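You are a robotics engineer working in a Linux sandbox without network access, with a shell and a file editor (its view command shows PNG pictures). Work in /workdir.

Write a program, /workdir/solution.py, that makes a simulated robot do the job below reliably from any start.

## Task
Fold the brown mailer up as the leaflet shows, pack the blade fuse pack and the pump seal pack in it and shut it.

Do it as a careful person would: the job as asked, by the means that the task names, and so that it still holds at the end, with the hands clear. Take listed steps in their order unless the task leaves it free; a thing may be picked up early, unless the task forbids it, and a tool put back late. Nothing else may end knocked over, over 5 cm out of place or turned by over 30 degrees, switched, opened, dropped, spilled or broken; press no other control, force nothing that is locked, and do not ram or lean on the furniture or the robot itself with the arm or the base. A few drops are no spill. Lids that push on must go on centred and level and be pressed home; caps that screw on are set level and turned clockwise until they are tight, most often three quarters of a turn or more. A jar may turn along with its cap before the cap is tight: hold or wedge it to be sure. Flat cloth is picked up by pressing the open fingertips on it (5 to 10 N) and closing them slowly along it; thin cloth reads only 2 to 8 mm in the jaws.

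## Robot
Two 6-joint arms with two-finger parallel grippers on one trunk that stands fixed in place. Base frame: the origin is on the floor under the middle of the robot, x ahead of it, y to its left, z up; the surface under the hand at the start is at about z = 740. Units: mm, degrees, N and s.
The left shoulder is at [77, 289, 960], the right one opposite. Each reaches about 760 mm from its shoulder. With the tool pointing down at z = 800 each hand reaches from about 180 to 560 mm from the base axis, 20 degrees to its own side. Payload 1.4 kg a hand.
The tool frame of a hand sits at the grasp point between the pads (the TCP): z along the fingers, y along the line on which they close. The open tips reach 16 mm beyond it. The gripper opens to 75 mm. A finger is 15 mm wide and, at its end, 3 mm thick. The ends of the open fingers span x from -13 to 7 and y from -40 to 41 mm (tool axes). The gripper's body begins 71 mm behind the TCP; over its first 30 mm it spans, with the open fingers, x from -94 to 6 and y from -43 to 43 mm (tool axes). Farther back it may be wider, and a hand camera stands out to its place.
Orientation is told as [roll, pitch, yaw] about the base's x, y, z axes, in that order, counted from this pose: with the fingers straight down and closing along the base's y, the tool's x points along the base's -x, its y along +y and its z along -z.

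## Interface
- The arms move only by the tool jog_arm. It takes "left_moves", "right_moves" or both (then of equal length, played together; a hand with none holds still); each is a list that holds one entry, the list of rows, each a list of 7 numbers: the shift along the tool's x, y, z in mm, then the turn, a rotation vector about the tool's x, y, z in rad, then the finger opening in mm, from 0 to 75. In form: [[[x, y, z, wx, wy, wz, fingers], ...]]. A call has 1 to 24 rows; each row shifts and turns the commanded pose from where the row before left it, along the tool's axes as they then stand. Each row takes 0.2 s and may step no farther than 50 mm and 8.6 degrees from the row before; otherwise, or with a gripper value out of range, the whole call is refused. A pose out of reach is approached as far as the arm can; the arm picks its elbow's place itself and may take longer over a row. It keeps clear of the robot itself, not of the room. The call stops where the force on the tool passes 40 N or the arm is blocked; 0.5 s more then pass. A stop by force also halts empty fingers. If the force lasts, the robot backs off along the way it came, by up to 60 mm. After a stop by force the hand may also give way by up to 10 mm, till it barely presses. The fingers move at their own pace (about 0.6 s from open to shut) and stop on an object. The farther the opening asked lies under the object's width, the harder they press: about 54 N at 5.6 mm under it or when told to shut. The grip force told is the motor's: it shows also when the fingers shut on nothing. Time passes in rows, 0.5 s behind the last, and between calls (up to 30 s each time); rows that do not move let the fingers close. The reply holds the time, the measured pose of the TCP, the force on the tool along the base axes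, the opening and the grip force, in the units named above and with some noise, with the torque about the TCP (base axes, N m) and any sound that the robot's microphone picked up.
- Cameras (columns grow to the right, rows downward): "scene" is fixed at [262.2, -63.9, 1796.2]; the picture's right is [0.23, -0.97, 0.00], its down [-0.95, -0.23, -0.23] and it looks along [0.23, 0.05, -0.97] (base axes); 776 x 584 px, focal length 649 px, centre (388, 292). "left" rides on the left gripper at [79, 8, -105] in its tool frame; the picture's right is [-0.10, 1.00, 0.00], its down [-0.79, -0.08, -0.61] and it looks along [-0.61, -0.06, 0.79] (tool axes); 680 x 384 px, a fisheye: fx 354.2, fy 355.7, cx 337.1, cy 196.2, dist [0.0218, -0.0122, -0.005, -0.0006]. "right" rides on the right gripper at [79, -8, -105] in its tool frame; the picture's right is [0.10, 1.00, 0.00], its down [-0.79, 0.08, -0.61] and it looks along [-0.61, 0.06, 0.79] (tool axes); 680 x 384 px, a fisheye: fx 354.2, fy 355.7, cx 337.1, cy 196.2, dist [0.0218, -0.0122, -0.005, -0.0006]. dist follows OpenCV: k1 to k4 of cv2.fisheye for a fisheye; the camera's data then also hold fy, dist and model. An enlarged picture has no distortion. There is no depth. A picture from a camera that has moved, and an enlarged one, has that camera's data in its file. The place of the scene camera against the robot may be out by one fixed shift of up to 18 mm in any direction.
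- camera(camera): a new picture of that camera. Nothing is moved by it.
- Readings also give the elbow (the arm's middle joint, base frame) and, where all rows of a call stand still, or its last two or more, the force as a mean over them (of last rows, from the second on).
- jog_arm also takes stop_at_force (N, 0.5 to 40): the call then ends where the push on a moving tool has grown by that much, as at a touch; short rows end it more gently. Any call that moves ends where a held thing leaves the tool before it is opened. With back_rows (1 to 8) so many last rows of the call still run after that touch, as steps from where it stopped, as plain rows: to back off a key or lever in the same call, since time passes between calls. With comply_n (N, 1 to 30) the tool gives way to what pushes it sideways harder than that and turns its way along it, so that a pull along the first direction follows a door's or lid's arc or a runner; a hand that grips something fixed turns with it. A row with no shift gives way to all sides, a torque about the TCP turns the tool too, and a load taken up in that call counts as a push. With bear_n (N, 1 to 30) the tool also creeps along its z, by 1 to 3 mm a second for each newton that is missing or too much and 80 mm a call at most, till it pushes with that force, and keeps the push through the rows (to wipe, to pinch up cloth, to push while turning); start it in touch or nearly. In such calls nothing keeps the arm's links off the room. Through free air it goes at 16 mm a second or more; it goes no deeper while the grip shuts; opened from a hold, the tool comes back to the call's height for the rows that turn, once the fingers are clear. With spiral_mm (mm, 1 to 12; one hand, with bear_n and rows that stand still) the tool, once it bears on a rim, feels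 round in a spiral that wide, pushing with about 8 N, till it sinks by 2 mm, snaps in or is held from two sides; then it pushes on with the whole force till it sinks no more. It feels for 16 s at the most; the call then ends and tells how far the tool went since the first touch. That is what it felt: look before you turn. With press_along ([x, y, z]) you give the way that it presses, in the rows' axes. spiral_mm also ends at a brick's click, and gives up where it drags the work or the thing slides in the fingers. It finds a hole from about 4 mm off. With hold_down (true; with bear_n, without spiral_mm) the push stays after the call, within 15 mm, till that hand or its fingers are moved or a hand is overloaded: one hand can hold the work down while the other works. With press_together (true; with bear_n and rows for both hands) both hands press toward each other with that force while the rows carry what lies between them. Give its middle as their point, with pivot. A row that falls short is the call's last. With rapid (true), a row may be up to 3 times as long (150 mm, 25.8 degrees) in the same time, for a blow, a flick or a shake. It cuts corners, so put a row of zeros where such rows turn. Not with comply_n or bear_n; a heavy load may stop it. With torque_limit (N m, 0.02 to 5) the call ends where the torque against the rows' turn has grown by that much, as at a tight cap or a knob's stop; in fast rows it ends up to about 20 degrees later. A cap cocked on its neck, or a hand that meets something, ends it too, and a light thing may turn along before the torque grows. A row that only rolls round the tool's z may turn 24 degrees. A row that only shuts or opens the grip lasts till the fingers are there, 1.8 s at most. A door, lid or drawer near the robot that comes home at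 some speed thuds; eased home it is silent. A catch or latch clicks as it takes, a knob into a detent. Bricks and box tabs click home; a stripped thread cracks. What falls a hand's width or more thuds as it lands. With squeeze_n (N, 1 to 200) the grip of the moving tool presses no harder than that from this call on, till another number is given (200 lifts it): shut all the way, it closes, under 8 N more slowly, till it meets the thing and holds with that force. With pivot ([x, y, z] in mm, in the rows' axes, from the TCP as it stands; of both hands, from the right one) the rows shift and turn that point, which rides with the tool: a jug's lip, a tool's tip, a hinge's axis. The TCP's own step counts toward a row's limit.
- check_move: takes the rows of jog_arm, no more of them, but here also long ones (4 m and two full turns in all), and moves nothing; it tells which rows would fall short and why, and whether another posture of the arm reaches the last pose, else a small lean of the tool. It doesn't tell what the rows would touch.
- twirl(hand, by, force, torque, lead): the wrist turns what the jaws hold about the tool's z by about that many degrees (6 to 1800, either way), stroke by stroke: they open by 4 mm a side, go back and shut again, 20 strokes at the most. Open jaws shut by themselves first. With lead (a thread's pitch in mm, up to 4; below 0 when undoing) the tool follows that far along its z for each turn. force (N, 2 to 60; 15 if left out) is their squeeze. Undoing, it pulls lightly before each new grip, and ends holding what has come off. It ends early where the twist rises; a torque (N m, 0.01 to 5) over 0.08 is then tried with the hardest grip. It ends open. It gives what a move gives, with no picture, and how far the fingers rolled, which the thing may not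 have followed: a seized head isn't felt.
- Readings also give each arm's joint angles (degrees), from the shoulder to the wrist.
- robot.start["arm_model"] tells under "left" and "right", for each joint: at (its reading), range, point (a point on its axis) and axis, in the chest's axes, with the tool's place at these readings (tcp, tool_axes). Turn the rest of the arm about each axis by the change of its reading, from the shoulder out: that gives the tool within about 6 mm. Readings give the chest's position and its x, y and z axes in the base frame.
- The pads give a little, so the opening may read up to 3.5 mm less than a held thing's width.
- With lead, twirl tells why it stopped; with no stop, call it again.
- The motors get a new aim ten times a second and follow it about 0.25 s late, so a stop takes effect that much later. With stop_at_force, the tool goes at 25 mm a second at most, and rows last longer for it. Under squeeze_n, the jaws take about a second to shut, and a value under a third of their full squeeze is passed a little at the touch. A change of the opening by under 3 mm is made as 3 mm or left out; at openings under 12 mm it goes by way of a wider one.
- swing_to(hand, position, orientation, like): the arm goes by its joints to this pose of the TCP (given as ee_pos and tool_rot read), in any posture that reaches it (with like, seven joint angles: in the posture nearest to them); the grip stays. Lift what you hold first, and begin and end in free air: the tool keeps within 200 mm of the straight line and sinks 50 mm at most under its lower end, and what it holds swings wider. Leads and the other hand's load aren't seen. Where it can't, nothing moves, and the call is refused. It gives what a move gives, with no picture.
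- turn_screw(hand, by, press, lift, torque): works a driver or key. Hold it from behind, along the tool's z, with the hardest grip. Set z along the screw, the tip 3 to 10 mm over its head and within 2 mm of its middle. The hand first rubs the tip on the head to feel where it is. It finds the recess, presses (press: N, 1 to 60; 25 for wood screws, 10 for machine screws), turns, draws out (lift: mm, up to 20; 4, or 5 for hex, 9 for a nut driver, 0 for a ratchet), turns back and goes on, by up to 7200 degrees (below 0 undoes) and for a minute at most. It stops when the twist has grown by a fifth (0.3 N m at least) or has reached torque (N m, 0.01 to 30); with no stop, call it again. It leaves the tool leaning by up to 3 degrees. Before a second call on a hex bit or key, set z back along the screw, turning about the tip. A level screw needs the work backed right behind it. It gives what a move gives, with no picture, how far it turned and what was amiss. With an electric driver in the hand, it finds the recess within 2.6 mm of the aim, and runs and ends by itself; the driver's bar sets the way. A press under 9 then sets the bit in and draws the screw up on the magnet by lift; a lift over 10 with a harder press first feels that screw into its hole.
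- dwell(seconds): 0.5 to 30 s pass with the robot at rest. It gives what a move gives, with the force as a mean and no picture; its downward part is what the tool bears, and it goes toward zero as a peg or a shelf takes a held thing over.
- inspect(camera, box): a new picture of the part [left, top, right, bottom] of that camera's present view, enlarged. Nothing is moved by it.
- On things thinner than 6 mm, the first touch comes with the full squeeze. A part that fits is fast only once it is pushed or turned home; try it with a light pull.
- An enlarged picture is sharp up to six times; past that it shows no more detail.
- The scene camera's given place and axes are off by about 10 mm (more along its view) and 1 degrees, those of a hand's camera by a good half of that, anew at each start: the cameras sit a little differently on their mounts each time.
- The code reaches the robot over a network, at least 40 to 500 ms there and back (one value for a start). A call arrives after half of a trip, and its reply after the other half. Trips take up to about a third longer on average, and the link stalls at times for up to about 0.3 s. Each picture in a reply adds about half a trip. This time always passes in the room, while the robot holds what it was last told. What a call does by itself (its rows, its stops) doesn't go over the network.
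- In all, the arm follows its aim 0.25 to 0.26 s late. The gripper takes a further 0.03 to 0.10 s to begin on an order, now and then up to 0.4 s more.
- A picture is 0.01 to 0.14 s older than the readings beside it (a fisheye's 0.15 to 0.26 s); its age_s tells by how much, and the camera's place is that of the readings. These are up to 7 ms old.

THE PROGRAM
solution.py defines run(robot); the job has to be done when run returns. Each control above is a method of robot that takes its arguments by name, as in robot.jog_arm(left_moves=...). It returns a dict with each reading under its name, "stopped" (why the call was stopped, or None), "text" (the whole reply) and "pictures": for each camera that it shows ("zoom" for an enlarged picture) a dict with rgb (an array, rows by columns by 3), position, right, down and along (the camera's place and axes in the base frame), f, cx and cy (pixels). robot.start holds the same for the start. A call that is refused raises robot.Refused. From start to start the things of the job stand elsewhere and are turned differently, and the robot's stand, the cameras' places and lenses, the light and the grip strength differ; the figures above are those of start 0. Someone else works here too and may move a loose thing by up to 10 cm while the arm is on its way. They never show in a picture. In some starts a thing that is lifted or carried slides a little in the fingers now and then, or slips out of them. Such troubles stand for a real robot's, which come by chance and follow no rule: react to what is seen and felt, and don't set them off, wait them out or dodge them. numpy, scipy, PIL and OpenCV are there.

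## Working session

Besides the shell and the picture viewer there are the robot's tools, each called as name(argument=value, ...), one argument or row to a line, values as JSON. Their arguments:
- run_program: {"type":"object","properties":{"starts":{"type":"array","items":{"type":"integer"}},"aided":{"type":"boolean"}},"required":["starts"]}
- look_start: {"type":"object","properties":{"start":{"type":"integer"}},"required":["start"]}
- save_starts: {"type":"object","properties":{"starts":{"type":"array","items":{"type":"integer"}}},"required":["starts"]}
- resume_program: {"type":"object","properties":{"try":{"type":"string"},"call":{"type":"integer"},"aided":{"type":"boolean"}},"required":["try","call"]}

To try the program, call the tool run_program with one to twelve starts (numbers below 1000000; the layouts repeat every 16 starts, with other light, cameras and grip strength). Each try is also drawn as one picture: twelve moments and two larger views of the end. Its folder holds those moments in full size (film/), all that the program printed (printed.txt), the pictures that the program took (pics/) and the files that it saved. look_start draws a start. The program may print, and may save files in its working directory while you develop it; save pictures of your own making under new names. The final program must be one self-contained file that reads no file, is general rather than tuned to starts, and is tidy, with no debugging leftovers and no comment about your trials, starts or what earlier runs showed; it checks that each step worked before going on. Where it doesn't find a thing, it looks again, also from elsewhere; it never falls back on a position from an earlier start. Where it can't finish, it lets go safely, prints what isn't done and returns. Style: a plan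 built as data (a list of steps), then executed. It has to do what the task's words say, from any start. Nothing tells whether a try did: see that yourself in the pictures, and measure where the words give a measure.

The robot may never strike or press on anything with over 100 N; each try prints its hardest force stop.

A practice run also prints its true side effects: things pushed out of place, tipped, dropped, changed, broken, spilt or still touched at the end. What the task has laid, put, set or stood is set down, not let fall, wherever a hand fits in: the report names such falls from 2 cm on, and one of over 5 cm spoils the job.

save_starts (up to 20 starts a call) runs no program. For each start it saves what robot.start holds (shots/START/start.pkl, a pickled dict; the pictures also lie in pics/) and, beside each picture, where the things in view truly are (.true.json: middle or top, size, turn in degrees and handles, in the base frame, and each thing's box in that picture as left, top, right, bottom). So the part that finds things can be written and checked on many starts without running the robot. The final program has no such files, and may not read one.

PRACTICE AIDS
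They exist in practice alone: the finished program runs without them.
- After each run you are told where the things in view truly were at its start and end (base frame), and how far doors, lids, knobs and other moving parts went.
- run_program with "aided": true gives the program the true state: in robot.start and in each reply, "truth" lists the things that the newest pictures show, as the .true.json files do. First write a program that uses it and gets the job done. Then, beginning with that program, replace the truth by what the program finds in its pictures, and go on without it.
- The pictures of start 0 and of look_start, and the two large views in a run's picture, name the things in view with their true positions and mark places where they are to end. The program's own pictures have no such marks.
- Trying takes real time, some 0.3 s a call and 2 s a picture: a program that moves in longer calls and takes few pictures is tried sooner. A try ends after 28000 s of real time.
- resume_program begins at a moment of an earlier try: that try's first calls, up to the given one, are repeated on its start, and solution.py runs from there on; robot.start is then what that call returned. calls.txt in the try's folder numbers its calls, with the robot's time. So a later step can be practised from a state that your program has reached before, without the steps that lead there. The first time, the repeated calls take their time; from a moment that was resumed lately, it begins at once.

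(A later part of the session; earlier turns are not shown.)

```bash
cd /workdir; cat dev/p6_steps.py
```

```text
# ---------------------------------------------------------------- the steps

EAR_LEANS = {    # the tool's lean when an ear is at 0, 75 and 150 degrees
    'back': ((-35, 29, -17), (-58, 36, 4), (-62, 33, 30)),
    'front': ((105, 33, 18), (115, 51, 4), (70, 51, -3)),
}
ROLL = (    # the inner side wall's angle from upright, the tool's outward lean and the fingertip's reach on that wall
    (15, 41, 46), (33, 34, 46), (52, 26, 47), (72, 18, 49), (90, 12, 49), (105, 8, 49), (120, 4, 48), (135, 2, 47))
CLAMP = (    # inward lean of the tool, its push outward and down, and its squeeze, while it works a side wall's tabs in
    (2, 0, 4, 6), (2, 0, 8, 40), (9, 2.5, 12, 40), (15, 4.5, 12, 40), (21, 5.5, 12, 40), (27, 5.5, 12, 40))
SET_TIME = 20     # s for which a crease is held overfolded, so that it springs back less
PACK_LEAN = 35    # degrees by which a hand leans away from the open lid while it puts a pack in
LID = 109.6       # mm from the lid's hinge to the tuck flap's crease


def along_flap(angle):
    """The direction of the lid or the tuck flap when it is turned this far forward from upright."""
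    return vec(0, -sin(angle), cos(angle))


def on_tuck(u, lid, tuck, reach, face=1):
    """A point on the tuck flap's outer face (or, for face 0, inside the card), this far from its crease."""
    corner = vec(u, 56.5, 64.4) + LID * along_flap(lid)
    return corner + reach * along_flap(lid + tuck) + face * CARD / 2 * along_flap(lid + tuck - 90)


def on_lid(u, lid, reach):
    """A point on the lid's outer face, this far from the tuck flap's crease."""
    return on_tuck(u, lid, 0, -reach)


def tuck_push(lid, tuck, reach, tuck_moment, lid_moment):
    """The force on the tuck flap that puts these moments, in N mm, on its crease and on the lid's."""
    across = tuck_moment / reach
    along = (across * (reach + LID * cos(tuck)) - lid_moment) / (LID * sin(tuck))
    return -across * along_flap(lid + tuck - 90) - along * along_flap(lid + tuck)


class Job(Bench):
    """What the steps of the plan do, and how they tell that they are done."""

    def __init__(self, robot):
        super().__init__(robot)
        self.surveyed, self.packs = None, {}
        self.caught = set()    # the sides whose walls have caught on something on their way up
        self.loose = set()     # the sides whose walls were pressed and did not click

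    def angle(self, crease):
        return self.shape.angles[crease]

    def lid_lean(self):
        return self.angle('back') + self.angle('lid') - 90

    # ---- getting ready

    def is_calibrated(self):
        return self.surveyed is not None and np.linalg.norm(self.surveyed - self.shape.origin) < 45

    def calibrate(self):
        """Calibrate on the blank, and choose the place at which both hands can work on it."""
        if not self.survey():
            return
        self.surveyed = self.shape.origin
        if self.home is None:
            edge = table_front([self.view(camera) for camera in ('scene', *SIDE)])
            x = max(368, edge + 60)
            if -12 < x - 119.5 - edge < 18:
                x = edge + 119.5 + 18
            self.home = vec(x, 0, TABLE)

    # ---- the packs

    def locate(self, pack):
        """Search the table for a pack; the hand that is to take it."""
        for spot in (None, (280, 430), (330, 250), (260, 130)):
            if spot:
                self.rig.move({name: [Aim((spot[0], -spot[1] * side, TABLE + 200), rotz(-90) @ attitude(side, 0), 75,
                                          pace=FAST)] * 3 for name, side in SIDE.items()})
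            for camera in ('scene', *SIDE):
                self.packs[pack] = find_pack(self.view(camera), pack)
                if self.packs[pack]:
                    return 'left' if self.packs[pack][0][1] > 0 else 'right'
        raise Failed(f'the {pack} is not to be seen')

    def grasp(self, side, middle, heading, lean):
        """The aim that takes a pack across its width."""
        return max((Aim(middle + UP * (3 + lean / 18), rotz(heading + turn) @ attitude(side, 0, 0, lean), 75)
                    for turn in (90, -90)), key=lambda aim: aim.margin(side))

    def pick(self, name, pack, lean):
        """Close in on the pack, looking at it on the way, grip it and lift it a little. False if it is not in hand."""
        hand = self.rig.hands[name]
        aim = self.grasp(hand.side, *self.packs[pack], lean)
        self.rig.move({name: [Aim(aim.tip + UP * 130, aim.R, 75, pace=FAST)]})
        for distance in (80, 40, 40, 40):
            self.rig.move({name: [Aim(aim.tip - distance * aim.R[:, 2], aim.R, 75, pace=FAST)] * 3})
            before, self.packs[pack] = self.packs[pack], find_pack(self.view(name), pack)
            aim = self.packs[pack] and self.grasp(hand.side, *self.packs[pack], lean)
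            if not aim or aim.margin(hand.side) < 3:
                return False
            if distance == 40 and np.linalg.norm(self.packs[pack][0] - before[0]) < 8:
                break
        self.rig.move({name: [Aim(aim.tip - 30 * aim.R[:, 2], aim.R, 75, pace=STEADY),
                              Aim(aim.tip, aim.R, 75, pace=GENTLE)]})
        if abs(self.rig.grip(name, 0, 12) - PACKS[pack][1][1]) > 7:
            self.rig.grip(name, 75)
            return False
        return self.carry(name, pack, [Aim(aim.tip + UP * 16, aim.R, 0, pace=GENTLE)])

    def carry(self, name, pack, aims):
        """Move with the pack in hand; False, with the fingers open, if it has slipped out."""
        self.rig.move({name: aims}, carrying=True)
        if self.rig.grip(name, 0, 12) > PACKS[pack][1][1] - 7:
            return True
        self.rig.grip(name, 75)
        return False

    def room_at(self, point):
        """How far a point on the table is from the blank on its way home, and from where the hands work on it."""
        shape, gaps = self.shape, [max(abs(point[1]) - 290, point[0] - self.home[0] - 70)]
        for t in np.linspace(0, 2, 15):
            origin = shape.origin + min(t, 1) * (self.home - shape.origin)
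            rim = origin + RIM @ rotz(shape.yaw + max(t - 1, 0) * (-90 - shape.yaw)).T
            gaps.append(np.linalg.norm((rim - point)[:, :2], axis=1).min() - 10)
        return min(gaps)

    def is_aside(self, pack):
        self.locate(pack)
        return self.room_at(self.packs[pack][0]) > 52

    def put_aside(self, pack):
        """Set a pack down clear of the work, lying the way in which it is to be picked up later."""
        name = 'left' if self.packs[pack][0][1] > 0 else 'right'
        side = SIDE[name]
        spots = [vec(self.home[0] + dx, -side * y, TABLE + 3)
                 for dx, y in ((95, 385), (20, 390), (140, 330), (-40, 380))]
        spot, R = max(spots, key=lambda spot: min(self.room_at(spot), 75)), rotz(-90) @ attitude(side, 0)
        if self.pick(name, pack, 0) and self.carry(name, pack, [Aim(spot + UP * 14, R, 0, pace=100)]):
            self.rig.move({name: [Aim(spot - UP, R, 0, pace=SLOW)]})
            self.rig.grip(name, 75)
        self.park(name)

    def is_packed(self, pack, _):
        """Whether a camera sees the pack lying on the floor of the box."""
        M = rotz(self.shape.yaw)
        top = self.shape.origin + (table_grid((-88, 89), (-52, 53), 3, CARD + PACKS[pack][1][2]) - UP * TABLE) @ M.T
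        for camera in ('scene', *SIDE):
            view = self.view(camera, True)
            shown = view.clear(top) & (self.shape.cast(view.place, top.reshape(-1, 3))[1] > 0).reshape(top.shape[:2])
            if (shown & (view.sample(pack_colour(view, pack), top) > 0.5)).sum() * 9 > 500:
                return True
        return False

    def is_handy(self, name, pack):
        """Whether the hand reaches the pack with the lean that it needs in the box, and keeps clear of the wings."""
        aim = self.grasp(SIDE[name], *self.packs[pack], PACK_LEAN)
        hull = aim.tcp + np.r_[HULL, HULL - 80 * UP] @ aim.R.T
        beside = SIDE[name] * (hull - self.shape.origin) @ rotz(self.shape.yaw)[:, 0]
        return aim.margin(SIDE[name]) >= 8 and beside.min() > 165

    def lay_in(self, name, pack, u):
        """Take the pack from beside the box over its wall and down to its floor, once the box is seen anew."""
        if self.measure([self.view('scene', True), self.view(OTHER[name])], {}) is None:
            self.run(self.way(name).to(by=-19 * UP, pace=SLOW), carrying=True)
            self.rig.grip(name, 75)
            return
        way = self.way(name).to((180, -4, 24), (0, 0, PACK_LEAN), pace=100).to((175, -4, 92)).to((u, -4, 92))
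        if self.carry(name, pack, way.aims):
            way = self.way(name).to((u, 4, 55), pace=STEADY).to((u, 6, 22))
            self.run(way.to().to(), carrying=True)
            self.run(way.to((u, 6, 6), pace=SLOW), carrying=True)
            self.rig.grip(name, way.hand.width + 8)

    def pack(self, pack, u):
        """Lay a pack on the floor of the box, this far to the right of its middle.
        One that lies awkwardly is first laid down anew."""
        self.let_go()
        name = self.locate(pack)
        if self.is_handy(name, pack) and self.pick(name, pack, PACK_LEAN):
            way = self.way(name)
            way.to((max(way.tip()[0], 250), way.tip()[1], 22), pace=100).to((250, -4, 24), (0, 0, PACK_LEAN))
            if self.carry(name, pack, way.aims):
                self.lay_in(name, pack, u * SIDE[name])
            way = self.way(name)
            self.run(way.to((way.tip()[0], -4, 105), pace=STEADY).to(by=(60, -20, 25), pace=FAST))
        else:
            self.locate(pack)
            self.put_aside(pack)
        self.see()

    # ---- front and back walls

    def lift_walls(self):
        """Lift the blank by its front edge to break the back wall's crease, then stand the front wall up."""
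        self.hold('left', 'back wall')
        way, out, hinge = self.way('right'), -BACK, vec(45, 56.5, CARD / 2)
        way.to((110, -100, 120), (90, 15, 10), 60, 1, NONE, FAST)
        pivot, radius = self.catch(way, vec(45, 56.5, 0), vec(45, -119.5, 0), ((90, 0, 8),) * 2, 60, 1)
        self.run(way.arc(pivot, out, radius, (3, 6, 10, 15, 20, 25, 30, 35, 40), 0.7, 3.5, SLOW,
                         lambda angle: (90, min(angle - 3, 22), 8)))
        caught = abs(np.linalg.norm((way.tip() - pivot)[1:]) - radius) < 7
        self.run(way.arc(pivot, out, radius, (30, 20, 12), 0.5, 2, STEADY).to(by=14 * out, push=NONE))
        if not caught:
            self.run(way.to(by=(0, 0, 70)))
            return
        self.run(way.to((45, -128, 5)))
        self.run(way.to((45, -119, 5), push=2.5 * BACK, pace=SLOW))
        for angle, radius in ((6, 175), (21.5, 173), (42, 169), (63, 166), (85, 164), (100, 163)):
            way.arc(hinge, out, radius, [angle], 1.2, 2.5 * max(cos(angle), 0), 80)
        self.run(way)
        self.run(way.arc(hinge, out, 150, [100], 1.2, 1, SLOW))
        self.rig.wait(8)
        self.run(way.arc(hinge, out, 150, (90, 80, 72), 0.5, 0, STEADY))
        self.run(way.to(gap=0, push=NONE).to().to().to())

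        def pinch_at(floor, wall):
            tip = hinge + 113 * vec(0, -cos(floor), sin(floor)) + 37 * vec(0, -cos(wall), sin(wall))
            return way.to(tip, (90, 22, 0, 90 - wall), finger=0, pace=STEADY)

        self.run(pinch_at(55, 85))
        holder = self.way('left')
        holder.to(holder.tip(), push=-UP * 2).to(by=UP * 8, push=NONE, pace=SLOW)
        self.run(holder.to((200, 60, 110), (90, 35, 0), pace=FAST))
        self.holder = self.held = None
        for floor in (40, 25, 10, 0):
            pinch_at(floor, 90)
        self.run(way.to(push=-2 * UP))
        pinch_at(0, 105)
        self.run(pinch_at(0, 115))
        self.rig.wait(3)
        self.run(pinch_at(0, 80))
        self.run(way.to(gap=40, push=NONE).to().to().to(by=UP * 70).to((150, -70, 135), pace=FAST))
        self.see({'back': 48, 'front': 62})

    @contextmanager
    def back_wall_at(self, name, top):
        """Keep the back wall pushed forward to this angle, by the lid's wing."""
        way, start = self.way(name), self.angle('back')
        hinge = vec(106, 63.5, CARD / 2)

        def radius(angle):
            return np.interp(angle, (40, 80), (120, 135))

        def lean(angle):
            return max(0, 0.9 * (90 - angle)), 60, 0

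        def swing(angle, force):
            way.arc(hinge + UP * 3 * (angle > 110), BACK, radius(angle), [angle], force, 0, STEADY, lean)

        behind = hinge + radius(start - 14) * vec(0, cos(start - 14), sin(start - 14))
        way.to((210, 0, 150), (30, 55, 0), 0, 0, NONE, FAST).to(behind + (62, -45, 25), lean(start))
        way.to(behind + (50, -4, 0))
        self.run(way.to(behind, pace=STEADY))
        for angle in np.linspace(start - 5, top, int((top - start) / 11) + 3):
            swing(angle, 1.4 * np.clip((angle - start + 10) / 60, 0, 1))
        self.follow(way, 0.8)
        yield
        for angle in np.arange(top - 20, 65, -20):
            swing(angle, max(0, (angle - 90) / 60))
        self.run(way.to(by=(60, 0, 0), pace=FAST).to(by=(35, -50, 20)))

    def fold_back_wall(self):
        self.hold('left', 'side flap')
        with self.back_wall_at('right', 150):
            self.rig.wait(SET_TIME)
        self.see({'back': 83})

    def fold_front_wall(self):
        self.hold('left', 'side flap')
        way, start, hinge = self.way('right'), self.angle('front'), vec(-30, -56.5, CARD / 2)

        def at(angle):
            return (hinge + 48 * vec(0, -cos(angle), sin(angle)) - CARD / 2 * vec(0, sin(angle), cos(angle))
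                    - 15 * max(0, cos(angle + 5)) * BACK)

        way.to((190, -60, 150), (90, 30, 5), 38, 1, NONE, FAST).to(at(start - 12) + (0, -6, 70), (90, 20, 5))
        self.run(way.to(by=UP * -70, pace=STEADY))
        for angle in np.linspace(start, 148, 9):
            force = 4 * np.clip((angle - start + 10) / 60, 0, 1)
            way.to(at(angle), push=force * vec(0, sin(angle), cos(angle)), pace=GENTLE)
        self.run(way)
        self.rig.wait(SET_TIME)
        for angle in (130, 110, 90, 75):
            way.to(at(angle), push=4 * max(0, (angle - 85) / 65) * vec(0, sin(angle), cos(angle)))
        self.run(way.to(by=(0, -6, 60), pace=STEADY).to((150, -60, 140), pace=FAST))
        self.see({'front': 83})

    def fold_ear(self, name, wall):
        self.hold(OTHER[name], 'side flap')
        way, side, tilt = self.way(name), -1 if wall == 'front' else 1, 84
        inward = vec(0, -side * sin(tilt), cos(tilt))
        hinge = vec(95, 56.5 * side, CARD / 2) + 13 * vec(0, side * cos(tilt), sin(tilt))

        def lean(angle):
            return [np.interp(angle + 10, (0, 75, 150), values) for values in zip(*EAR_LEANS[wall])]

        start = hinge + 36 * RIGHT - 19 * inward
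        if wall == 'back':
            way.to((220, 20, 120), (-10, 35, 0), 0, 0, NONE, FAST).to(start + (85, -5, 65), lean(-10))
            way.to(start + (32, 0, 18))
        else:
            start += (-2, 3, 7)
< truncated lines 305-398 >
...sin(angle)) if held else -2 * UP
                tip = vec(95 - 5 * np.clip((angle - 70) / 30, 0, 1) - radius * sin(angle), v, 64 + radius * cos(angle))
                gap = (100 - tip[0]) * cos(out) + (66 - tip[2]) * sin(max(0, -out)) + max(0, (130 - angle) / 4)
                way.to(tip, (0, out, forward), min(75, gap) if angle > 100 else 75, 1, push, GENTLE)
            return way

        def astride(lean, depth=30):
            """The middle between the fingertips, from the wall's top, when they clamp the wall at this lean."""
            gap = (9.5 + depth * sin(lean)) / cos(lean)
            return vec(depth * sin(lean) - gap / 2 * cos(lean), 0, -depth * cos(lean) - gap / 2 * sin(lean))

        if self.stands(name):
            way, rolled = self.way(name), True
            way.to((160, v, 130), (0, 0, forward), 48, 1, NONE, FAST).to((72, v, 90), (0, -10, forward))
            self.run(way.to((72, v, 35), pace=STEADY))
        else:
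            self.hold(OTHER[name], 'front wall')
            way = self.way(name)
            start = self.raise_side(way, v, forward)
            rolled = start is not None and self.follow(roll([row for row in ROLL if row[0] > start], True))
            self.run(way.to(way.tip(), push=-2 * UP))
            if rolled:
                self.let_go()
                self.run(roll(((145, -10, 46), (153, -18, 45)), False))
        self.rig.clicks = 0
        self.loose.discard(name)
        if rolled:
            self.run(roll([(160, -22, 44)], False))
            self.run(way.to(finger=-1).to(gap=24, pace=SLOW).to().to().to().to().to(), squeeze_n=30)
            self.rig.grip(name, 0, 6)
            top = way.tip() - astride(22)
            for lean, outward, down, squeeze in CLAMP * 3:
                if not self.rig.clicks:
                    way.to(top + astride(lean, 26), (0, -lean, forward), push=(outward, 0, -down), pace=SLOW)
                    self.run(way.to(), squeeze_n=squeeze)
            self.rig.move({name: [way.hand.here()]}, squeeze_n=5)
            self.rig.grip(name, 60)
        else:
            reached = np.degrees(np.arctan2(92 - way.tip()[0], way.tip()[2] - 64))
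            self.run(roll([row for row in ROLL[::-1] if 45 < row[0] < reached], False))
        self.run(way.to(way.tip(), push=NONE).to(by=(-8, 0, 30), pace=STEADY).to(by=UP * 50, lean=(0, 0, forward)))
        self.see({f'{name} outer': 90, f'{name} inner': 102, f'{name} top': 78})

    def is_locked(self, name):
        return name in self.locked

    def lock_side(self, name):
        """Press on the top of a side wall till its tabs click home."""
        way = self.way(name).to((130, -35, 110), (90, 0, 17), 34, 0, NONE, FAST).to((94.5, -8, 90))
        self.run(way.to().to().to(by=UP * -21, pace=SLOW))
        self.run(way.to(way.tip() - UP * 2, push=-26 * UP).to())
        self.release(way)
        (self.locked if self.rig.clicks else self.loose).add(name)
        self.see({f'{name} outer': 90, f'{name} inner': 90})

    # ---- wings, tuck flap and lid

    def crease_wing(self, name):
        """Pinch a wing and swing it in, which breaks its crease."""
        self.hold(OTHER[name], 'front wall')
        way, v = self.way(name), on_lid(0, self.lid_lean(), 42)[1] - CARD / 2

        def swing(angle):
            return vec(86.8 + 38 * cos(angle), v - 38 * sin(angle), 131), (90 - angle, 45 * cos(angle), 45 * sin(angle))

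        start = self.angle(f'{name} wing')
        way.to((215, 30, 200), swing(start)[1], 44, 0, NONE, FAST).to(swing(start)[0], by=(45, 0, 45))
        self.run(way.to(*swing(start), pace=STEADY).to().to())
        self.rig.grip(name, 0, 40)
        for angle in np.linspace(start, 104, 8)[1:]:
            way.to(*swing(angle))
        self.run(way)
        self.rig.wait(3)
        self.run(way.to(*swing(70)))
        self.rig.grip(name, 36)
        self.run(way.to(by=(18, -40, 45)).to((185, -10, 175), (75, 50, 10), pace=FAST))
        self.see({f'{name} wing': 58})

    def fold_wing(self, name):
        """Fold a wing close to the lid between the fingers, so that it springs back to square."""
        self.hold(OTHER[name], 'front wall')
        way, v, start = self.way(name), on_lid(0, self.lid_lean(), 50)[1] - CARD / 2, self.angle(f'{name} wing')

        def at(angle):
            return vec(86.8 + 38 * cos(angle) + 1.4 * sin(angle), v - 38 * sin(angle) + 1.4 * cos(angle), 122)

        way.to((175, v - 30, 140), (90, 62, 0), 75, 1, NONE, FAST)
        self.run(way.to(at(start - 3) + (28, 0, 3), pace=STEADY))
        for angle, force, gap in ((start, 0.5, 75), (72, 1.8, 75), (85, 2.6, 68), (100, 2.8, 56), (115, 2.8, 46),
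                                  (130, 2.6, 36), (142, 2.2, 28)):
            if angle >= start:
                way.to(at(angle), gap=gap, push=force * vec(-sin(angle), -cos(angle) * (1 if angle < 110 else 0.5), 0),
                       pace=GENTLE)
        self.follow(way)
        way.to(finger=-1).to((way.tip(-1)[0] - 3, v + 1.4, 122), gap=38 * sin(157) + CARD, push=-0.7 * RIGHT, pace=SLOW)
        self.run(way.to().to(), squeeze_n=15)
        self.rig.wait(SET_TIME)
        way.to(finger=1).to(at(125), gap=42, push=-RIGHT, pace=GENTLE).to(at(100), gap=56, push=NONE).to(at(80), gap=62)
        self.run(way.to(by=(60, 0, 20), pace=FAST), squeeze_n=200)
        self.see({f'{name} wing': 90})

    def fold_tuck(self):
        """Pinch the tuck flap and turn it forward, then push it on with the upper finger, toward the lid's hinge.
        It is left well short of square, so that it will bear on the front wall and keep the lid shut."""
        self.hold('left', 'front wall')
        way, lid, start, reach, over = self.way('right'), self.lid_lean(), self.angle('tuck'), 40, 77
        first = min(lid + start, over)

        def bend(tuck, lid_moment, gap):
            lean, stiff = lid + lid_moment / 14, 172 if start < 50 else 172 * np.clip((tuck - start) / 60, 0, 1)
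            return way.to(on_tuck(52, lean, tuck, reach - 2), (90, 22, 0, over), gap, -1,
                          tuck_push(lean, tuck, reach - 2, stiff, lid_moment), GENTLE)

        grip = on_tuck(52, lid, start, reach, 0)
        way.to((150, 10, 280) if start < 30 else (150, -50, 250), (90, 32, 0, max(8, first - 15)), 50, 0, NONE, FAST)
        way.to(grip + 22 * RIGHT + 38 * along_flap(first + 25 * cos(first)), (90, 22, 0, first))
        self.run(way.to(grip + 20 * RIGHT + 25 * along_flap(first), pace=STEADY).to(grip).to().to())
        if start < 50:
            self.rig.grip('right', 0)
            for t in np.linspace(0, 1, 8)[1:]:
                lean, tuck = lid - 3 * t, start + t * (over - lid + 3 - start)
                way.to(on_tuck(52, lean, tuck, reach, 0), (90, 22, 0, lean + tuck), push=1.7 * t * BACK, pace=GENTLE)
            self.run(way)
            self.run(bend(over - lid + 3, -40, 0))
        for tuck, lid_moment, gap in ((84, 0, 13), (93, 25, 18), (103, 20, 24), (113, -10, 24), (120, -45, 24),
                                      (122, -55, 24)):
            bend(tuck, lid_moment, gap)
        self.follow(way, 3.5, 3)
        self.rig.wait(3)
        for tuck, share, gap in ((105, 0.5, 24), (85, 0.15, 30), (64, 0, 44)):
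            way.to(on_tuck(52, lid, tuck, reach), gap=gap, push=share * tuck_push(lid, tuck, reach, 162, 0))
        self.run(way.to(by=UP * 8).to(by=(15, -50, 18), pace=STEADY).to((170, -45, 220), (90, 35, 0, 25), pace=FAST))
        self.let_go()
        self.see({'lid': self.angle('lid') + 3, 'tuck': 72})

    def tilt_lid(self):
        """Bear down on the lid's corner and swing it half way, so that it stays leaning a little forward."""
        way, lid, tuck = self.way('right'), self.lid_lean(), self.angle('tuck')
        corner = on_tuck(8, lid, tuck, 12)
        way.to((170, 0, 220), (90, 36, 0), 24, 1, NONE, FAST).to(corner + (20, -8, 40))
        self.run(way.to(corner + UP * 5, (90, 36, 0, -10), pace=STEADY).to(corner, push=-2 * UP, pace=SLOW))
        for lean, push in ((lid + 4, (0, -0.4, -4.5)), (lid + 10, (0, 0, -5)), (22, (0, 0, -4.2)), (32, (0, 0, -3.2))):
            if lean > lid:
                way.to(on_tuck(8, lean, tuck + 12, 12), push=push, pace=GENTLE)
        self.follow(way.to(on_lid(8, 41, 17), finger=-1, push=(0, 0.6, -2.8)), 1.2)
        way.to(on_lid(8, 22, 17) + (0, 5, 6), push=NONE).to(by=(15, 0, 35), pace=FAST)
        self.run(way.to((170, -10, 220)))
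        self.see({'lid': 22, 'tuck': tuck})

    def tuck_in(self):
        """Press the tuck flap in with the front finger, close the rear one on the lid, and lower both till the flap
        is behind the front wall. The rear finger stays on the lid."""
        way, lid, start = self.way('right'), self.lid_lean(), self.angle('tuck')

        def fork(lean, tuck, bear, wider=0.0, higher=0.0):
            front, over = on_tuck(8, lean, tuck, 39), max(-8, lean + tuck / 2 - 90)
            gap = (on_lid(8, lean, 0) - front) @ along_flap(lean - 90) / cos(lean - over)
            return way.to(front + UP * higher, (90, 32 - lean / 8, 0, over), gap + wider, 1, -UP * bear, GENTLE)

        fork(lid, start, 0, 16, 45).aims[-1].pace = FAST
        self.run(fork(lid, start, 0, 16, 4).to())
        for more, share, bear, wider in ((2, 0.1, 0.4, 14), (5, 0.4, 1, 7), (7, 0.7, 1.6, 2), (9, 1, 2, 0)):
            fork(min(lid + more, 46), start + share * (114 - start), bear, wider)
        for squeeze in (114, 124, 134):
            fork(max(lid, 39), squeeze, 2)
            self.follow(fork(46, squeeze, 2), 1.2)
            views = [self.view('scene', True), self.view('left')]
            if self.measure(views, {'lid': 46, 'tuck': 112}) is not None and self.angle('tuck') > 108:
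                way = self.way('right')
                for lean in (52, 57, 62, 67):
                    fork(lean, squeeze, 1.8)
                self.follow(way, 1.2)
                for lean, over, gap in ((69, 15, 48), (73, -3, 60), (76, -3, 75)):
                    way.to(on_lid(8, lean, 35), (90, 25, 0, over), gap, -1, (0, -0.5, -3))
                return self.run(way)
        fork(38, 95, 1, 4)
        fork(30, start, 0, 16, 4)
        self.run(fork(30, start, 0, 16, 45).to((170, -10, 220), pace=FAST))
        return False

    def shut_lid(self):
        """Lead the tuck flap in, unless it is inside already, and press the lid home."""
        way, lid = self.way('right'), self.lid_lean()
        if lid > ENTRY:
            way.to(on_lid(8, lid, 32) + UP * 50, (90, 25, 0, -3), 75, -1, NONE, FAST)
            self.run(way.to(by=UP * -40, pace=STEADY).to(by=UP * -10, pace=SLOW))
        if lid > ENTRY or self.tuck_in():
            way = self.way('right')
            reach = LID - np.linalg.norm((way.tip() - on_tuck(0, 0, 0, -LID, 0))[1:])
            for lean in (82, 88, 91):
                way.to(on_lid(8, max(lean, lid), reach), push=-4.5 * UP, pace=GENTLE)
            self.follow(way, 1.0)
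            self.run(way.to(way.tip() - UP, push=-12 * UP))
            self.rig.wait(SET_TIME)
            self.release(way, 70)
        self.see({'lid': 90, 'tuck': 68})

    def finish(self):
        """Let go of whatever the hands hold and take them clear."""
        self.let_go()
        self.park(*SIDE)


# ---------------------------------------------------------------- the plan

def folded(**least):
    """A check that creases, given with underscores in their names, are folded at least this far."""
    return lambda job, *_: all(job.angle(name.replace('_', ' ')) >= angle for name, angle in least.items())


class Step(NamedTuple):
    what: str
    action: Callable
    arguments: tuple
    done: Callable         # tells whether the step's aim is met
    tries: int = 3
    back: int = 0          # so many earlier steps are checked again after each try
    needed: bool = True    # if not, the work goes on when its tries are used up


def straightening(wall):
    return Step(f'straighten the {wall} wall', Job.straighten, (wall,), folded(**{wall: 79}), 2, needed=False)


def ear_steps(side):
    for wall in ('back', 'front'):
        yield straightening(wall)
        yield Step(f'fold the {side} {wall} ear in', Job.fold_ear, (side, wall),
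                   folded(**{f'{side}_{wall}_ear': 76}), 4, 1)


def side_steps(side, *first):
    yield from first
    yield Step(f'lift the {side} side', Job.lift_side, (side,), folded(**{f'{side}_outer': 12}), 5)
    yield Step(f'roll the {side} side wall in', Job.roll_side, (side,), Job.is_rolled, 6, 1 + len(first))
    yield Step(f'lock the {side} side wall', Job.lock_side, (side,), Job.is_locked, 4, 2)


def wing_steps(side):
    yield Step(f'crease the {side} wing', Job.crease_wing, (side,), folded(**{f'{side}_wing': 42}))
    yield Step(f'fold the {side} wing', Job.fold_wing, (side,), folded(**{f'{side}_wing': 80}), 3, 1)


PLAN = [
    Step('find the blank', Job.calibrate, (), Job.is_calibrated, 4),
    *[Step(f'clear the {pack} away', Job.put_aside, (pack,), Job.is_aside, 5) for pack in PACKS],
    Step('slide the blank to the middle', Job.go_home, (), Job.is_home, 9),
    Step('calibrate the arms there', Job.calibrate, (), Job.is_calibrated),
    Step('square the blank', Job.go_home, (), Job.is_home, 4, needed=False),
    Step('lift the front and back walls', Job.lift_walls, (), folded(front=35, back=25), 4),
    Step('fold the back wall up', Job.fold_back_wall, (), folded(back=76)),
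    Step('fold the front wall up', Job.fold_front_wall, (), folded(front=76)),
    *ear_steps('right'), *ear_steps('left'), straightening('back'),
    *side_steps('right'),
    *side_steps('left', Step('lean the lid back', Job.push_lid_back, ('left',), Job.is_lid_back, 4, needed=False)),
    *[Step(f'pack the {pack}', Job.pack, (pack, u), Job.is_packed, 6) for pack, u in zip(PACKS, (-32, 32))],
    *wing_steps('left'), *wing_steps('right'),
    Step('fold the tuck flap', Job.fold_tuck, (), folded(tuck=68), 4),
    Step('tilt the lid', Job.tilt_lid, (), folded(lid=16)),
    Step('shut the lid', Job.shut_lid, (), folded(lid=85), 4),
]


def execute(job, plan):
    """Do each step till its check is met. Gives the steps that are left undone."""
    index, tries = 0, [0] * len(plan)
    try:
        while index < len(plan):
            step = plan[index]
            done = step.done(job, *step.arguments)
            if not done and tries[index] < step.tries:
                tries[index] += 1
                step.action(job, *step.arguments)
                index -= step.back
            elif done or not step.needed:
                index += 1
            else:
                raise Failed(f'could not {step.what}')
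    except (Failed, job.rig.robot.Refused) as trouble:
        print(f'Stopped: {trouble}.')
    return plan[index:]


def run(robot):
    job = Job(robot)
    undone = execute(job, PLAN)
    job.finish()
    if undone:
        print('Not done: ' + '; '.join(step.what for step in undone) + '.')
    else:
        print('The mailer is folded, packed and shut.')
```

```bash
cd /workdir; cat dev/p4b_see.py; cat dev/p3_mailer.py
```

```text
# ---------------------------------------------------------------- seeing the mailer at any stage

NAMES = list(PANELS)
MOVES_WITH = np.eye(len(NAMES), dtype=bool)    # [a, b]: panel b swings on the crease of panel a
for _name in NAMES[1:]:
    MOVES_WITH[:, NAMES.index(_name)] |= MOVES_WITH[:, NAMES.index(PANELS[_name][0])]
CHART = np.full((600, 600), -1, np.int32)      # the panel at each millimetre of the flat blank
for _name in NAMES:
    cv2.fillPoly(CHART, [np.int32(np.round(PANELS[_name][3])) + 300], NAMES.index(_name))


def edge_marks():
    """Marks along the edges of all panels: for each its panel, its point and the direction of the edge."""
    marks = []
    for index, name in enumerate(NAMES):
        outline = np.array(PANELS[name][3], float)
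        for a, b in zip(outline, np.roll(outline, -1, 0)):
            count = round(np.linalg.norm(b - a) / 5.5)
            marks += [(index, *(a + (b - a) * (k + 0.5) / count), CARD / 2, *unit(b - a), 0) for k in range(count)]
    marks = np.array(marks)
    return marks[:, 0].astype(int), marks[:, 1:4], marks[:, 4:]


MARK_PANEL, MARK_POINT, MARK_ALONG = edge_marks()


class Shape:
    """The mailer in the base frame: where it stands and how far each crease is folded."""

    def __init__(self, origin, yaw, angles):
        self.origin, self.yaw, self.angles = origin, yaw, angles
        M, frames = rotz(yaw), panel_frames(angles)
        self.R = np.array([M @ frames[name][0] for name in NAMES])
        self.t = np.array([origin + M @ frames[name][1] for name in NAMES])
        self.points = np.einsum('nij,nj->ni', self.R[MARK_PANEL], MARK_POINT) + self.t[MARK_PANEL]

    def folded(self, name, angle):
        return Shape(self.origin, self.yaw, {**self.angles, name: angle})

    def cast(self, eye, points):
        """The first panel on the line of sight to each point (-1: none), and how far beyond the point it lies."""
        start = np.einsum('pji,pj->pi', self.R, eye - self.t)[:, None]
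        rays = (points - eye) @ self.R
        reach = (CARD / 2 - start[..., 2]) / (rays[..., 2] + 1e-9)
        hits = start[..., :2] + reach[..., None] * rays[..., :2]
        u, v = np.moveaxis(np.clip(hits + 300.5, 0, 599).astype(int), -1, 0)
        reach[(CHART[v, u] != np.arange(len(NAMES))[:, None]) | (reach < 0)] = np.inf
        first = reach.min(0)
        return np.where(first < np.inf, reach.argmin(0), -1), (first - 1) * np.linalg.norm(points - eye, axis=1)

    def motions(self, panels, points):
        """How these points move for each mm along x and y, each degree of yaw and each degree of every crease."""
        columns = [np.broadcast_to(axis, points.shape) for axis in np.eye(3)[:2]]
        columns.append(np.radians(np.cross(UP, points - self.origin)))
        for k, name in enumerate(NAMES[1:], 1):
            crease, axis = self.R[k] @ vec(*PANELS[name][1], CARD / 2) + self.t[k], self.R[k] @ vec(*PANELS[name][2], 0)
            columns.append(np.radians(np.cross(axis, points - crease)) * MOVES_WITH[k, panels, None])
        return np.stack(columns, -1)


class View:
    """A picture, the true pose of its camera, and the balls that stand for the arms in it."""

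    def __init__(self, picture, place, axes, balls):
        self.picture, self.place, self.axes, self.balls = picture, place, axes, balls
        rgb = cv2.GaussianBlur(picture['rgb'].astype('f'), (0, 0), 0.8) + 3
        self.light = np.log(rgb.mean(2))
        table = table_grid((340, 650), (-450, 450), 8)    # its grey top sets the white balance
        top = self.sample(rgb, table)[self.clear(table)]
        pale = top[(top.min(1) > 0.75 * top.max(1)) & (top.max(1) > 80) & (top.max(1) < 250)]
        if len(pale) > 50:
            rgb /= np.median(pale / pale.mean(1, keepdims=True), 0)
        self.hsv = cv2.cvtColor(rgb, cv2.COLOR_RGB2HSV)
        hue, saturation = self.hsv[..., 0], self.hsv[..., 1]
        self.card = np.clip((saturation - 0.16) / 0.2, 0, 1) * np.clip(np.minimum(hue - 12, 46 - hue) / 5, 0, 1)

    def sample(self, image, points):
        """The image's values where it shows these points; nan outside it."""
        pixels = project(self.picture, (points - self.place) @ self.axes).astype('f')
        rows = pixels.reshape(len(pixels), -1, 2)
        values = cv2.remap(image, rows[..., 0], rows[..., 1], cv2.INTER_LINEAR, borderValue=(np.nan,) * 3)
        return values.reshape(pixels.shape[:-1] + image.shape[2:])

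    def clear(self, points):
        """Which points lie in the picture with no arm before them."""
        rays, centres = points - self.place, self.balls[:, :3] - self.place
        length = np.linalg.norm(rays, axis=-1, keepdims=True)
        along = rays / length @ centres.T
        hidden = ((centres ** 2).sum(1) - along ** 2 < self.balls[:, 3] ** 2) & (along > 0) & (along < length + 15)
        return ~hidden.any(-1) & np.isfinite(self.sample(self.light, points))

    def edges(self, shape, reach):
        """For each mark on an edge that should show: the mark, the direction across the edge, whether it is on the
        outline, and for each step across how well the picture shows an edge there (1: well)."""
        points, along = shape.points, np.einsum('nij,nj->ni', shape.R[MARK_PANEL], MARK_ALONG)
        sight = (points - self.place) / np.linalg.norm(points - self.place, axis=1, keepdims=True)
        across = np.cross(along, sight)
        length = np.linalg.norm(across, axis=1, keepdims=True)
        across /= length + 1e-9
        normals = shape.R[:, :, 2]
        across *= np.sign((normals[MARK_PANEL] * sight).sum(1, keepdims=True))
        panel, beyond = (part.reshape(3, -1) for part in shape.cast(
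            self.place, np.concatenate([points - 3 * across, points, points + 4 * across])))
        outline = panel[2] < 0
        step = np.abs((normals[panel[0]] * normals[panel[2]]).sum(1)) < 0.85
        with np.errstate(invalid='ignore'):
            step |= beyond[2] - beyond[0] > 25
        marks = np.flatnonzero((panel[0] == MARK_PANEL) & (beyond[1] > -5) & (outline | step) & (length[:, 0] > 0.35))
        marks = marks[self.clear(points[marks])] if len(marks) else marks
        points, along, across, outline = (part[marks] for part in (points, along, across, outline))
        steps = np.arange(-reach - 1.5, reach + 1.6, 0.5)
        if not len(marks):
            return marks, across, outline, np.zeros((0, len(steps) - 6))
        thick = np.abs((normals[MARK_PANEL[marks]] * across).sum(1)) * CARD / 2 * outline
        comb = (points[:, None, None] + across[:, None, None] * (thick[:, None] + steps)[:, :, None, None]
                + along[:, None, None] * vec(-2, 0, 2)[:, None])
        card, light = (self.sample(image, comb).mean(2) for image in (self.card, self.light))
        drop = (card[:, :-6] + card[:, 1:-5] + card[:, 2:-4] - card[:, 4:-2] - card[:, 5:-1] - card[:, 6:]) / 2
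        change = np.abs(light[:, 1:-5] + light[:, 2:-4] - light[:, 4:-2] - light[:, 5:-1]) / 0.4
        return marks, across, outline, np.nan_to_num(np.where(outline[:, None], drop, change))

    def agreement(self, shapes):
        """How much of the picture each of these shapes explains, by its edges and by the card that it covers."""
        sight = shapes[0].origin + UP * 50 - self.place
        first, steps = unit(np.cross(sight, (1, 0, 0))), np.arange(-294, 295, 7) / np.linalg.norm(sight)
        turns = steps[:, None, None] * first + steps[:, None] * np.cross(unit(sight), first)
        ends = self.place + Rotation.from_rotvec(turns.reshape(-1, 3)).apply(sight)
        gain = np.nan_to_num(2 * self.sample(self.card, ends) - 1)
        ends, gain = ends[gain != 0], gain[gain != 0]
        beyond = np.array([shape.cast(self.place, ends)[1] for shape in shapes])
        depth = beyond.min(0)
        telling = (depth < np.inf) & (beyond.max(0) == np.inf)
        rays = ends[telling] - self.place
        if telling.any():
            telling[telling] = self.clear(ends[telling] + rays * depth[telling, None] / np.linalg.norm(sight))
        edges = [(np.minimum(self.edges(shape, 3)[3].max(1), 1) - 0.55).sum() for shape in shapes]
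        return 0.35 * (np.isfinite(beyond[:, telling]) @ gain[telling]) + edges

    def support(self, shape):
        """How many marks on the shape's outline the picture bears out, and how many it should."""
        marks, _, outline, strength = self.edges(shape, 3)
        sight = shape.points[marks] - self.place
        outline &= np.abs((shape.R[MARK_PANEL[marks], :, 2] * sight).sum(1)) > 0.18 * np.linalg.norm(sight, axis=1)
        return (strength[outline].max(1) > 0.5).sum(), outline.sum()


def scan(views, shape, name):
    """The shape with this crease at the angle that suits the views best, and its lead over quite different angles."""
    angles = np.arange(-5, {'lid': 91, 'tuck': 131}.get(name, 111), 5)
    shapes = [shape.folded(name, angle) for angle in angles]
    if 'inner' in name:
        shapes = [trial.folded(PANELS[name][0], 0.75 * trial.angles[name]) for trial in shapes]
    if name in ('lid', 'tuck'):
        shapes = [trial.folded('tuck', min(104, 180 - trial.angles['lid'])) if trial.angles['lid'] > ENTRY else trial
                  for trial in shapes]
    scores = sum(view.agreement(shapes) for view in views)
    best = np.argmax(scores - 0.06 * np.abs(angles - shape.angles[name]))
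    return shapes[best], scores[best] - scores[np.abs(angles - angles[best]) > 17].max()


def refine(views, shape, play, reaches):
    """Fit the shape to the edges in the views; play tells by how many degrees each crease may be off.
    Also whether the views bear the result out."""
    spread = np.r_[15, 15, 6, [play.get(name, 0.01) for name in NAMES[1:]], [0.8] * 3 * len(views)]
    count, total = len(NAMES) + 2, np.zeros(len(spread))
    places = [view.place for view in views]
    for reach in reaches:
        rows, gaps, trust = [], [], []
        for k, view in enumerate(views):
            marks, across, outline, strength = view.edges(shape, reach)
            steps = np.arange(-reach, reach + 0.1, 0.5)
            appeal = np.where(outline[:, None], strength, np.sqrt(np.abs(strength)))
            best = np.argmax(appeal * (1 - 0.3 * np.abs(steps) / reach), 1)
            row = np.zeros((len(marks), len(spread)))
            row[:, :count] = np.einsum('ni,nik->nk', across, shape.motions(MARK_PANEL[marks], shape.points[marks]))
            row[:, count + 3 * k:count + 3 * k + 3] = -across
            rows.append(row)
            gaps.append(steps[best])
            trust.append((strength[np.arange(len(best)), best] > 0.5) * np.where(outline, 0.3, 0.08))
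        rows, gaps, trust = map(np.concatenate, (rows, gaps, trust))
        change = np.zeros(len(spread))
        for scale in np.geomspace(reach / 2, 0.6 + reach / 8, 8):
            weighted = rows.T * trust / (1 + ((gaps - rows @ change) / scale) ** 2) ** 2
            change = np.linalg.solve(weighted @ rows + np.diag(spread ** -2), weighted @ gaps - total / spread ** 2)
        total += change
        shape = Shape(shape.origin + vec(*change[:2], 0), shape.yaw + change[2],
                      {name: shape.angles.get(name, 0) + more for name, more in zip(NAMES[1:], change[3:])})
        for view, more in zip(views, change[count:].reshape(-1, 3)):
            view.place = view.place + more
    found, due = np.sum([view.support(shape) for view in views], 0)
    for view, place in zip(views, places):
        view.place = place
    return shape, found > max(60, 0.62 * due)


def settle(views, shape, play):
    """Fit the shape roughly, and anew from where that puts it for as long as it moves."""
    for _ in range(4):
        fit = refine(views, shape, play, (14, 8, 4))[0]
        if np.linalg.norm(fit.origin - shape.origin) + 2 * abs(fit.yaw - shape.yaw) < 6:
            break
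        shape = Shape(fit.origin, fit.yaw, shape.angles)
    return fit


# ---------------------------------------------------------------- searching the table

def table_grid(x, y, step, height=0.0):
    return np.stack(np.meshgrid(np.arange(*x, step), np.arange(*y, step), [TABLE + height], indexing='ij'), -1)[:, :, 0]


def search(views, shape, yaws):
    """Move the shape to the place, and the one of these yaws, at which it covers most of the card in view."""
    step, half = 5, 70
    grid = table_grid((-150, 1000), (-750, 750), step)
    scores = np.zeros((len(yaws), grid.shape[0] - 2 * half, grid.shape[1] - 2 * half))
    for view in views:
        card = np.nan_to_num((2 * view.sample(view.card, grid) - 1) * view.clear(grid)).astype('f')
        for score, yaw in zip(scores, yaws):
            trial, stamp = Shape(shape.origin, yaw, shape.angles), np.zeros((2 * half + 1,) * 2, 'f')
            for R, t, panel in zip(trial.R, trial.t, PANELS.values()):
                rays = np.array(panel[3]) @ R[:, :2].T + t - view.place
                shadow = view.place + rays * (TABLE - view.place[2]) / np.minimum(rays[:, 2:], -20) - shape.origin
                cv2.fillPoly(stamp, [np.int32(np.round(shadow[:, 1::-1] / step + half))], 1)
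            score += cv2.matchTemplate(card, stamp, cv2.TM_CCORR)
    turn, row, column = np.unravel_index(scores.argmax(), scores.shape)
    return Shape(grid[row + half, column + half], yaws[turn], shape.angles)


def table_front(views):
    """The x of the table's front edge: where the pale top begins."""
    grid, votes = table_grid((90, 420), (-440, 440), 2.0), 0
    for view in views:
        grey = view.clear(grid) & (view.sample(view.hsv, grid)[..., 1] < 0.25)
        light = np.where(grey, view.sample(view.light, grid), np.nan)
        rise = light[4:] - light[:-4]
        votes += np.nansum(np.clip(rise, 0, 0.5) * (light[4:] > np.nanmedian(light[-40:]) - 0.3), 1)
    return grid[2 + np.argmax(np.convolve(votes, [1, 2, 3, 2, 1], 'same')), 0, 0]


PACKS = {'blade fuse pack': ((43, 70), (80, 48, 18)), 'pump seal pack': ((205, 255), (70, 52, 19))}    # hues, size


def pack_colour(view, name, least=0.2):
    """Where the picture has the pack's hue and at least this saturation."""
    (low, high), (hue, saturation, value) = PACKS[name][0], np.moveaxis(view.hsv, -1, 0)
    return ((hue > low) & (hue < high) & (saturation > least) & (saturation * value > 6 + 50 * least)).astype('f')


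def find_pack(view, name):
    """The middle of the pack's base and the heading of its long side, if the view shows the whole of it."""
    length, width, height = PACKS[name][1]
    grids = [table_grid((130, 700), (-700, 600), 1.5, level) for level in (0, height)]
    for least in (0.2, 0.1, 0.045):    # glare may pale its top
        hulls, colour = [], pack_colour(view, name, least)
        for grid in grids:
            mask = cv2.morphologyEx(np.uint8(view.sample(colour, grid) > 0.5), cv2.MORPH_CLOSE, np.ones((7, 7)))
            contours = cv2.findContours(mask, cv2.RETR_EXTERNAL, cv2.CHAIN_APPROX_SIMPLE)[0]
            hulls.append([cv2.convexHull(line).astype('f') * 1.5 for line in contours if cv2.contourArea(line) > 700])
        for base, top in itertools.product(*hulls):
            area, common = cv2.intersectConvexConvex(base, top)
            if area > 0.75 * length * width:
                (y, x), sides, turn = cv2.minAreaRect(common)
                if np.abs(np.sort(sides) - (width, length)).max() < 8:
                    return grids[0][0, 0] + (x, y, 0), -turn + 90 * (sides[0] > sides[1])
    return None


# ---------------------------------------------------------------- the mailer

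CARD = 2.7
ENTRY = 62    # the lid's angle from which on the tuck flap is behind the front wall


def mirrored(outline):
    return [(-u, v) for u, v in outline[::-1]]


def symmetric(half):
    return half + mirrored(half)


def lay_out_panels():
    """name: (parent, a point on the crease, the crease's axis, the outline when flat)."""
    ear = [(95, 59.6), (143.5, 59.6), (147.6, 63.8), (147.6, 101.3), (122.8, 115.5), (95, 117.4)]
    panels = {
        'floor': (None, None, None, symmetric([(98.3, -56.5), (98.3, 56.5)])),
        'front': ('floor', (0, -56.5), (-1, 0), symmetric(
            [(0, -108.7), (5.7, -110.2), (9.5, -114.2), (11.5, -119.5), (95.8, -119.5), (95.8, -56.5)])[:-1]),
        'back': ('floor', (0, 56.5), (1, 0), symmetric([(95.8, 56.5), (95.8, 120)])),
        'lid': ('back', (0, 119.6), (1, 0), symmetric([(87.8, 119.6), (87.8, 229.2)])),
        'tuck': ('lid', (0, 229.2), (1, 0), symmetric(
            [(82.2, 229.2), (82.2, 263.6), (80.8, 270.5), (75.5, 278.4), (68.5, 282.9), (61.5, 284.4)])),
    }
    flaps = (
        ('front ear', 'front', 95, [(u, -v) for u, v in ear[::-1]]),
        ('back ear', 'back', 95, ear),
        ('wing', 'lid', 86.8, [(86.8, 121.8), (96.2, 123), (104, 126.2), (113.2, 132.5), (123, 142.2), (132.4, 154.2),
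                               (140.8, 168), (140.8, 202.8), (86.8, 222.4)]),
        ('outer', 'floor', 98.3, [(98.3, -56.7), (104.5, -58.2), (162.3, -58.2), (162.3, 58.2), (104.5, 58.2),
                                  (98.3, 56.7)]),
        ('top', 'outer', 161.3, [(161.3, -54), (168.1, -54), (168.1, 54), (161.3, 54)]),
        ('inner', 'top', 168.1, [(168.1, -53.8), (229.7, -50.8), (229.7, -41), (232.6, -38.4), (232.6, -20.8),
                                 (229.7, -18), (229.7, 18), (232.6, 20.8), (232.6, 38.4), (229.7, 41), (229.7, 50.8),
                                 (168.1, 53.8)]),
    )
    for name, side in SIDE.items():
        for flap, parent, crease, outline in flaps:
            panels[f'{name} {flap}'] = (parent if parent in panels else f'{name} {parent}', (crease * side, 0),
                                        (0, -side), outline if side > 0 else mirrored(outline))
    return panels


PANELS = lay_out_panels()
LARGE = 'front', 'back', 'lid', 'tuck', 'left outer', 'right outer'


def panel_frames(angles):
    """For each panel the turn and shift that take it from the flat blank to where these crease angles put it."""
    frames = {'floor': (np.eye(3), np.zeros(3))}
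    for name, (parent, point, axis, _) in PANELS.items():
        if parent:
            R, t = frames[parent]
            fold, crease = rot(np.radians(angles.get(name, 0)) * vec(*axis, 0)), vec(*point, CARD / 2)
            frames[name] = R @ fold, t + R @ (crease - fold @ crease)
    return frames


# ---------------------------------------------------------------- cameras

def camera_pose(picture):
    return np.array(picture['position'], float), np.c_[picture['right'], picture['down'], picture['along']]


def project(picture, points):
    """Pixels of points given in the camera's frame."""
    x, y, z = np.moveaxis(points, -1, 0)
    if picture.get('model') == 'fisheye':
        radius = np.hypot(x, y) + 1e-9
        angle = np.arctan2(radius, z)
        scale = angle * np.polyval([*picture['dist'][::-1], 1], np.minimum(angle, 1.3) ** 2) / radius
    else:
        scale = 1 / np.maximum(z, 1e-3)
    return np.stack([picture['cx'] + picture['f'] * x * scale,
                     picture['cy'] + picture.get('fy', picture['f']) * y * scale], -1)
```

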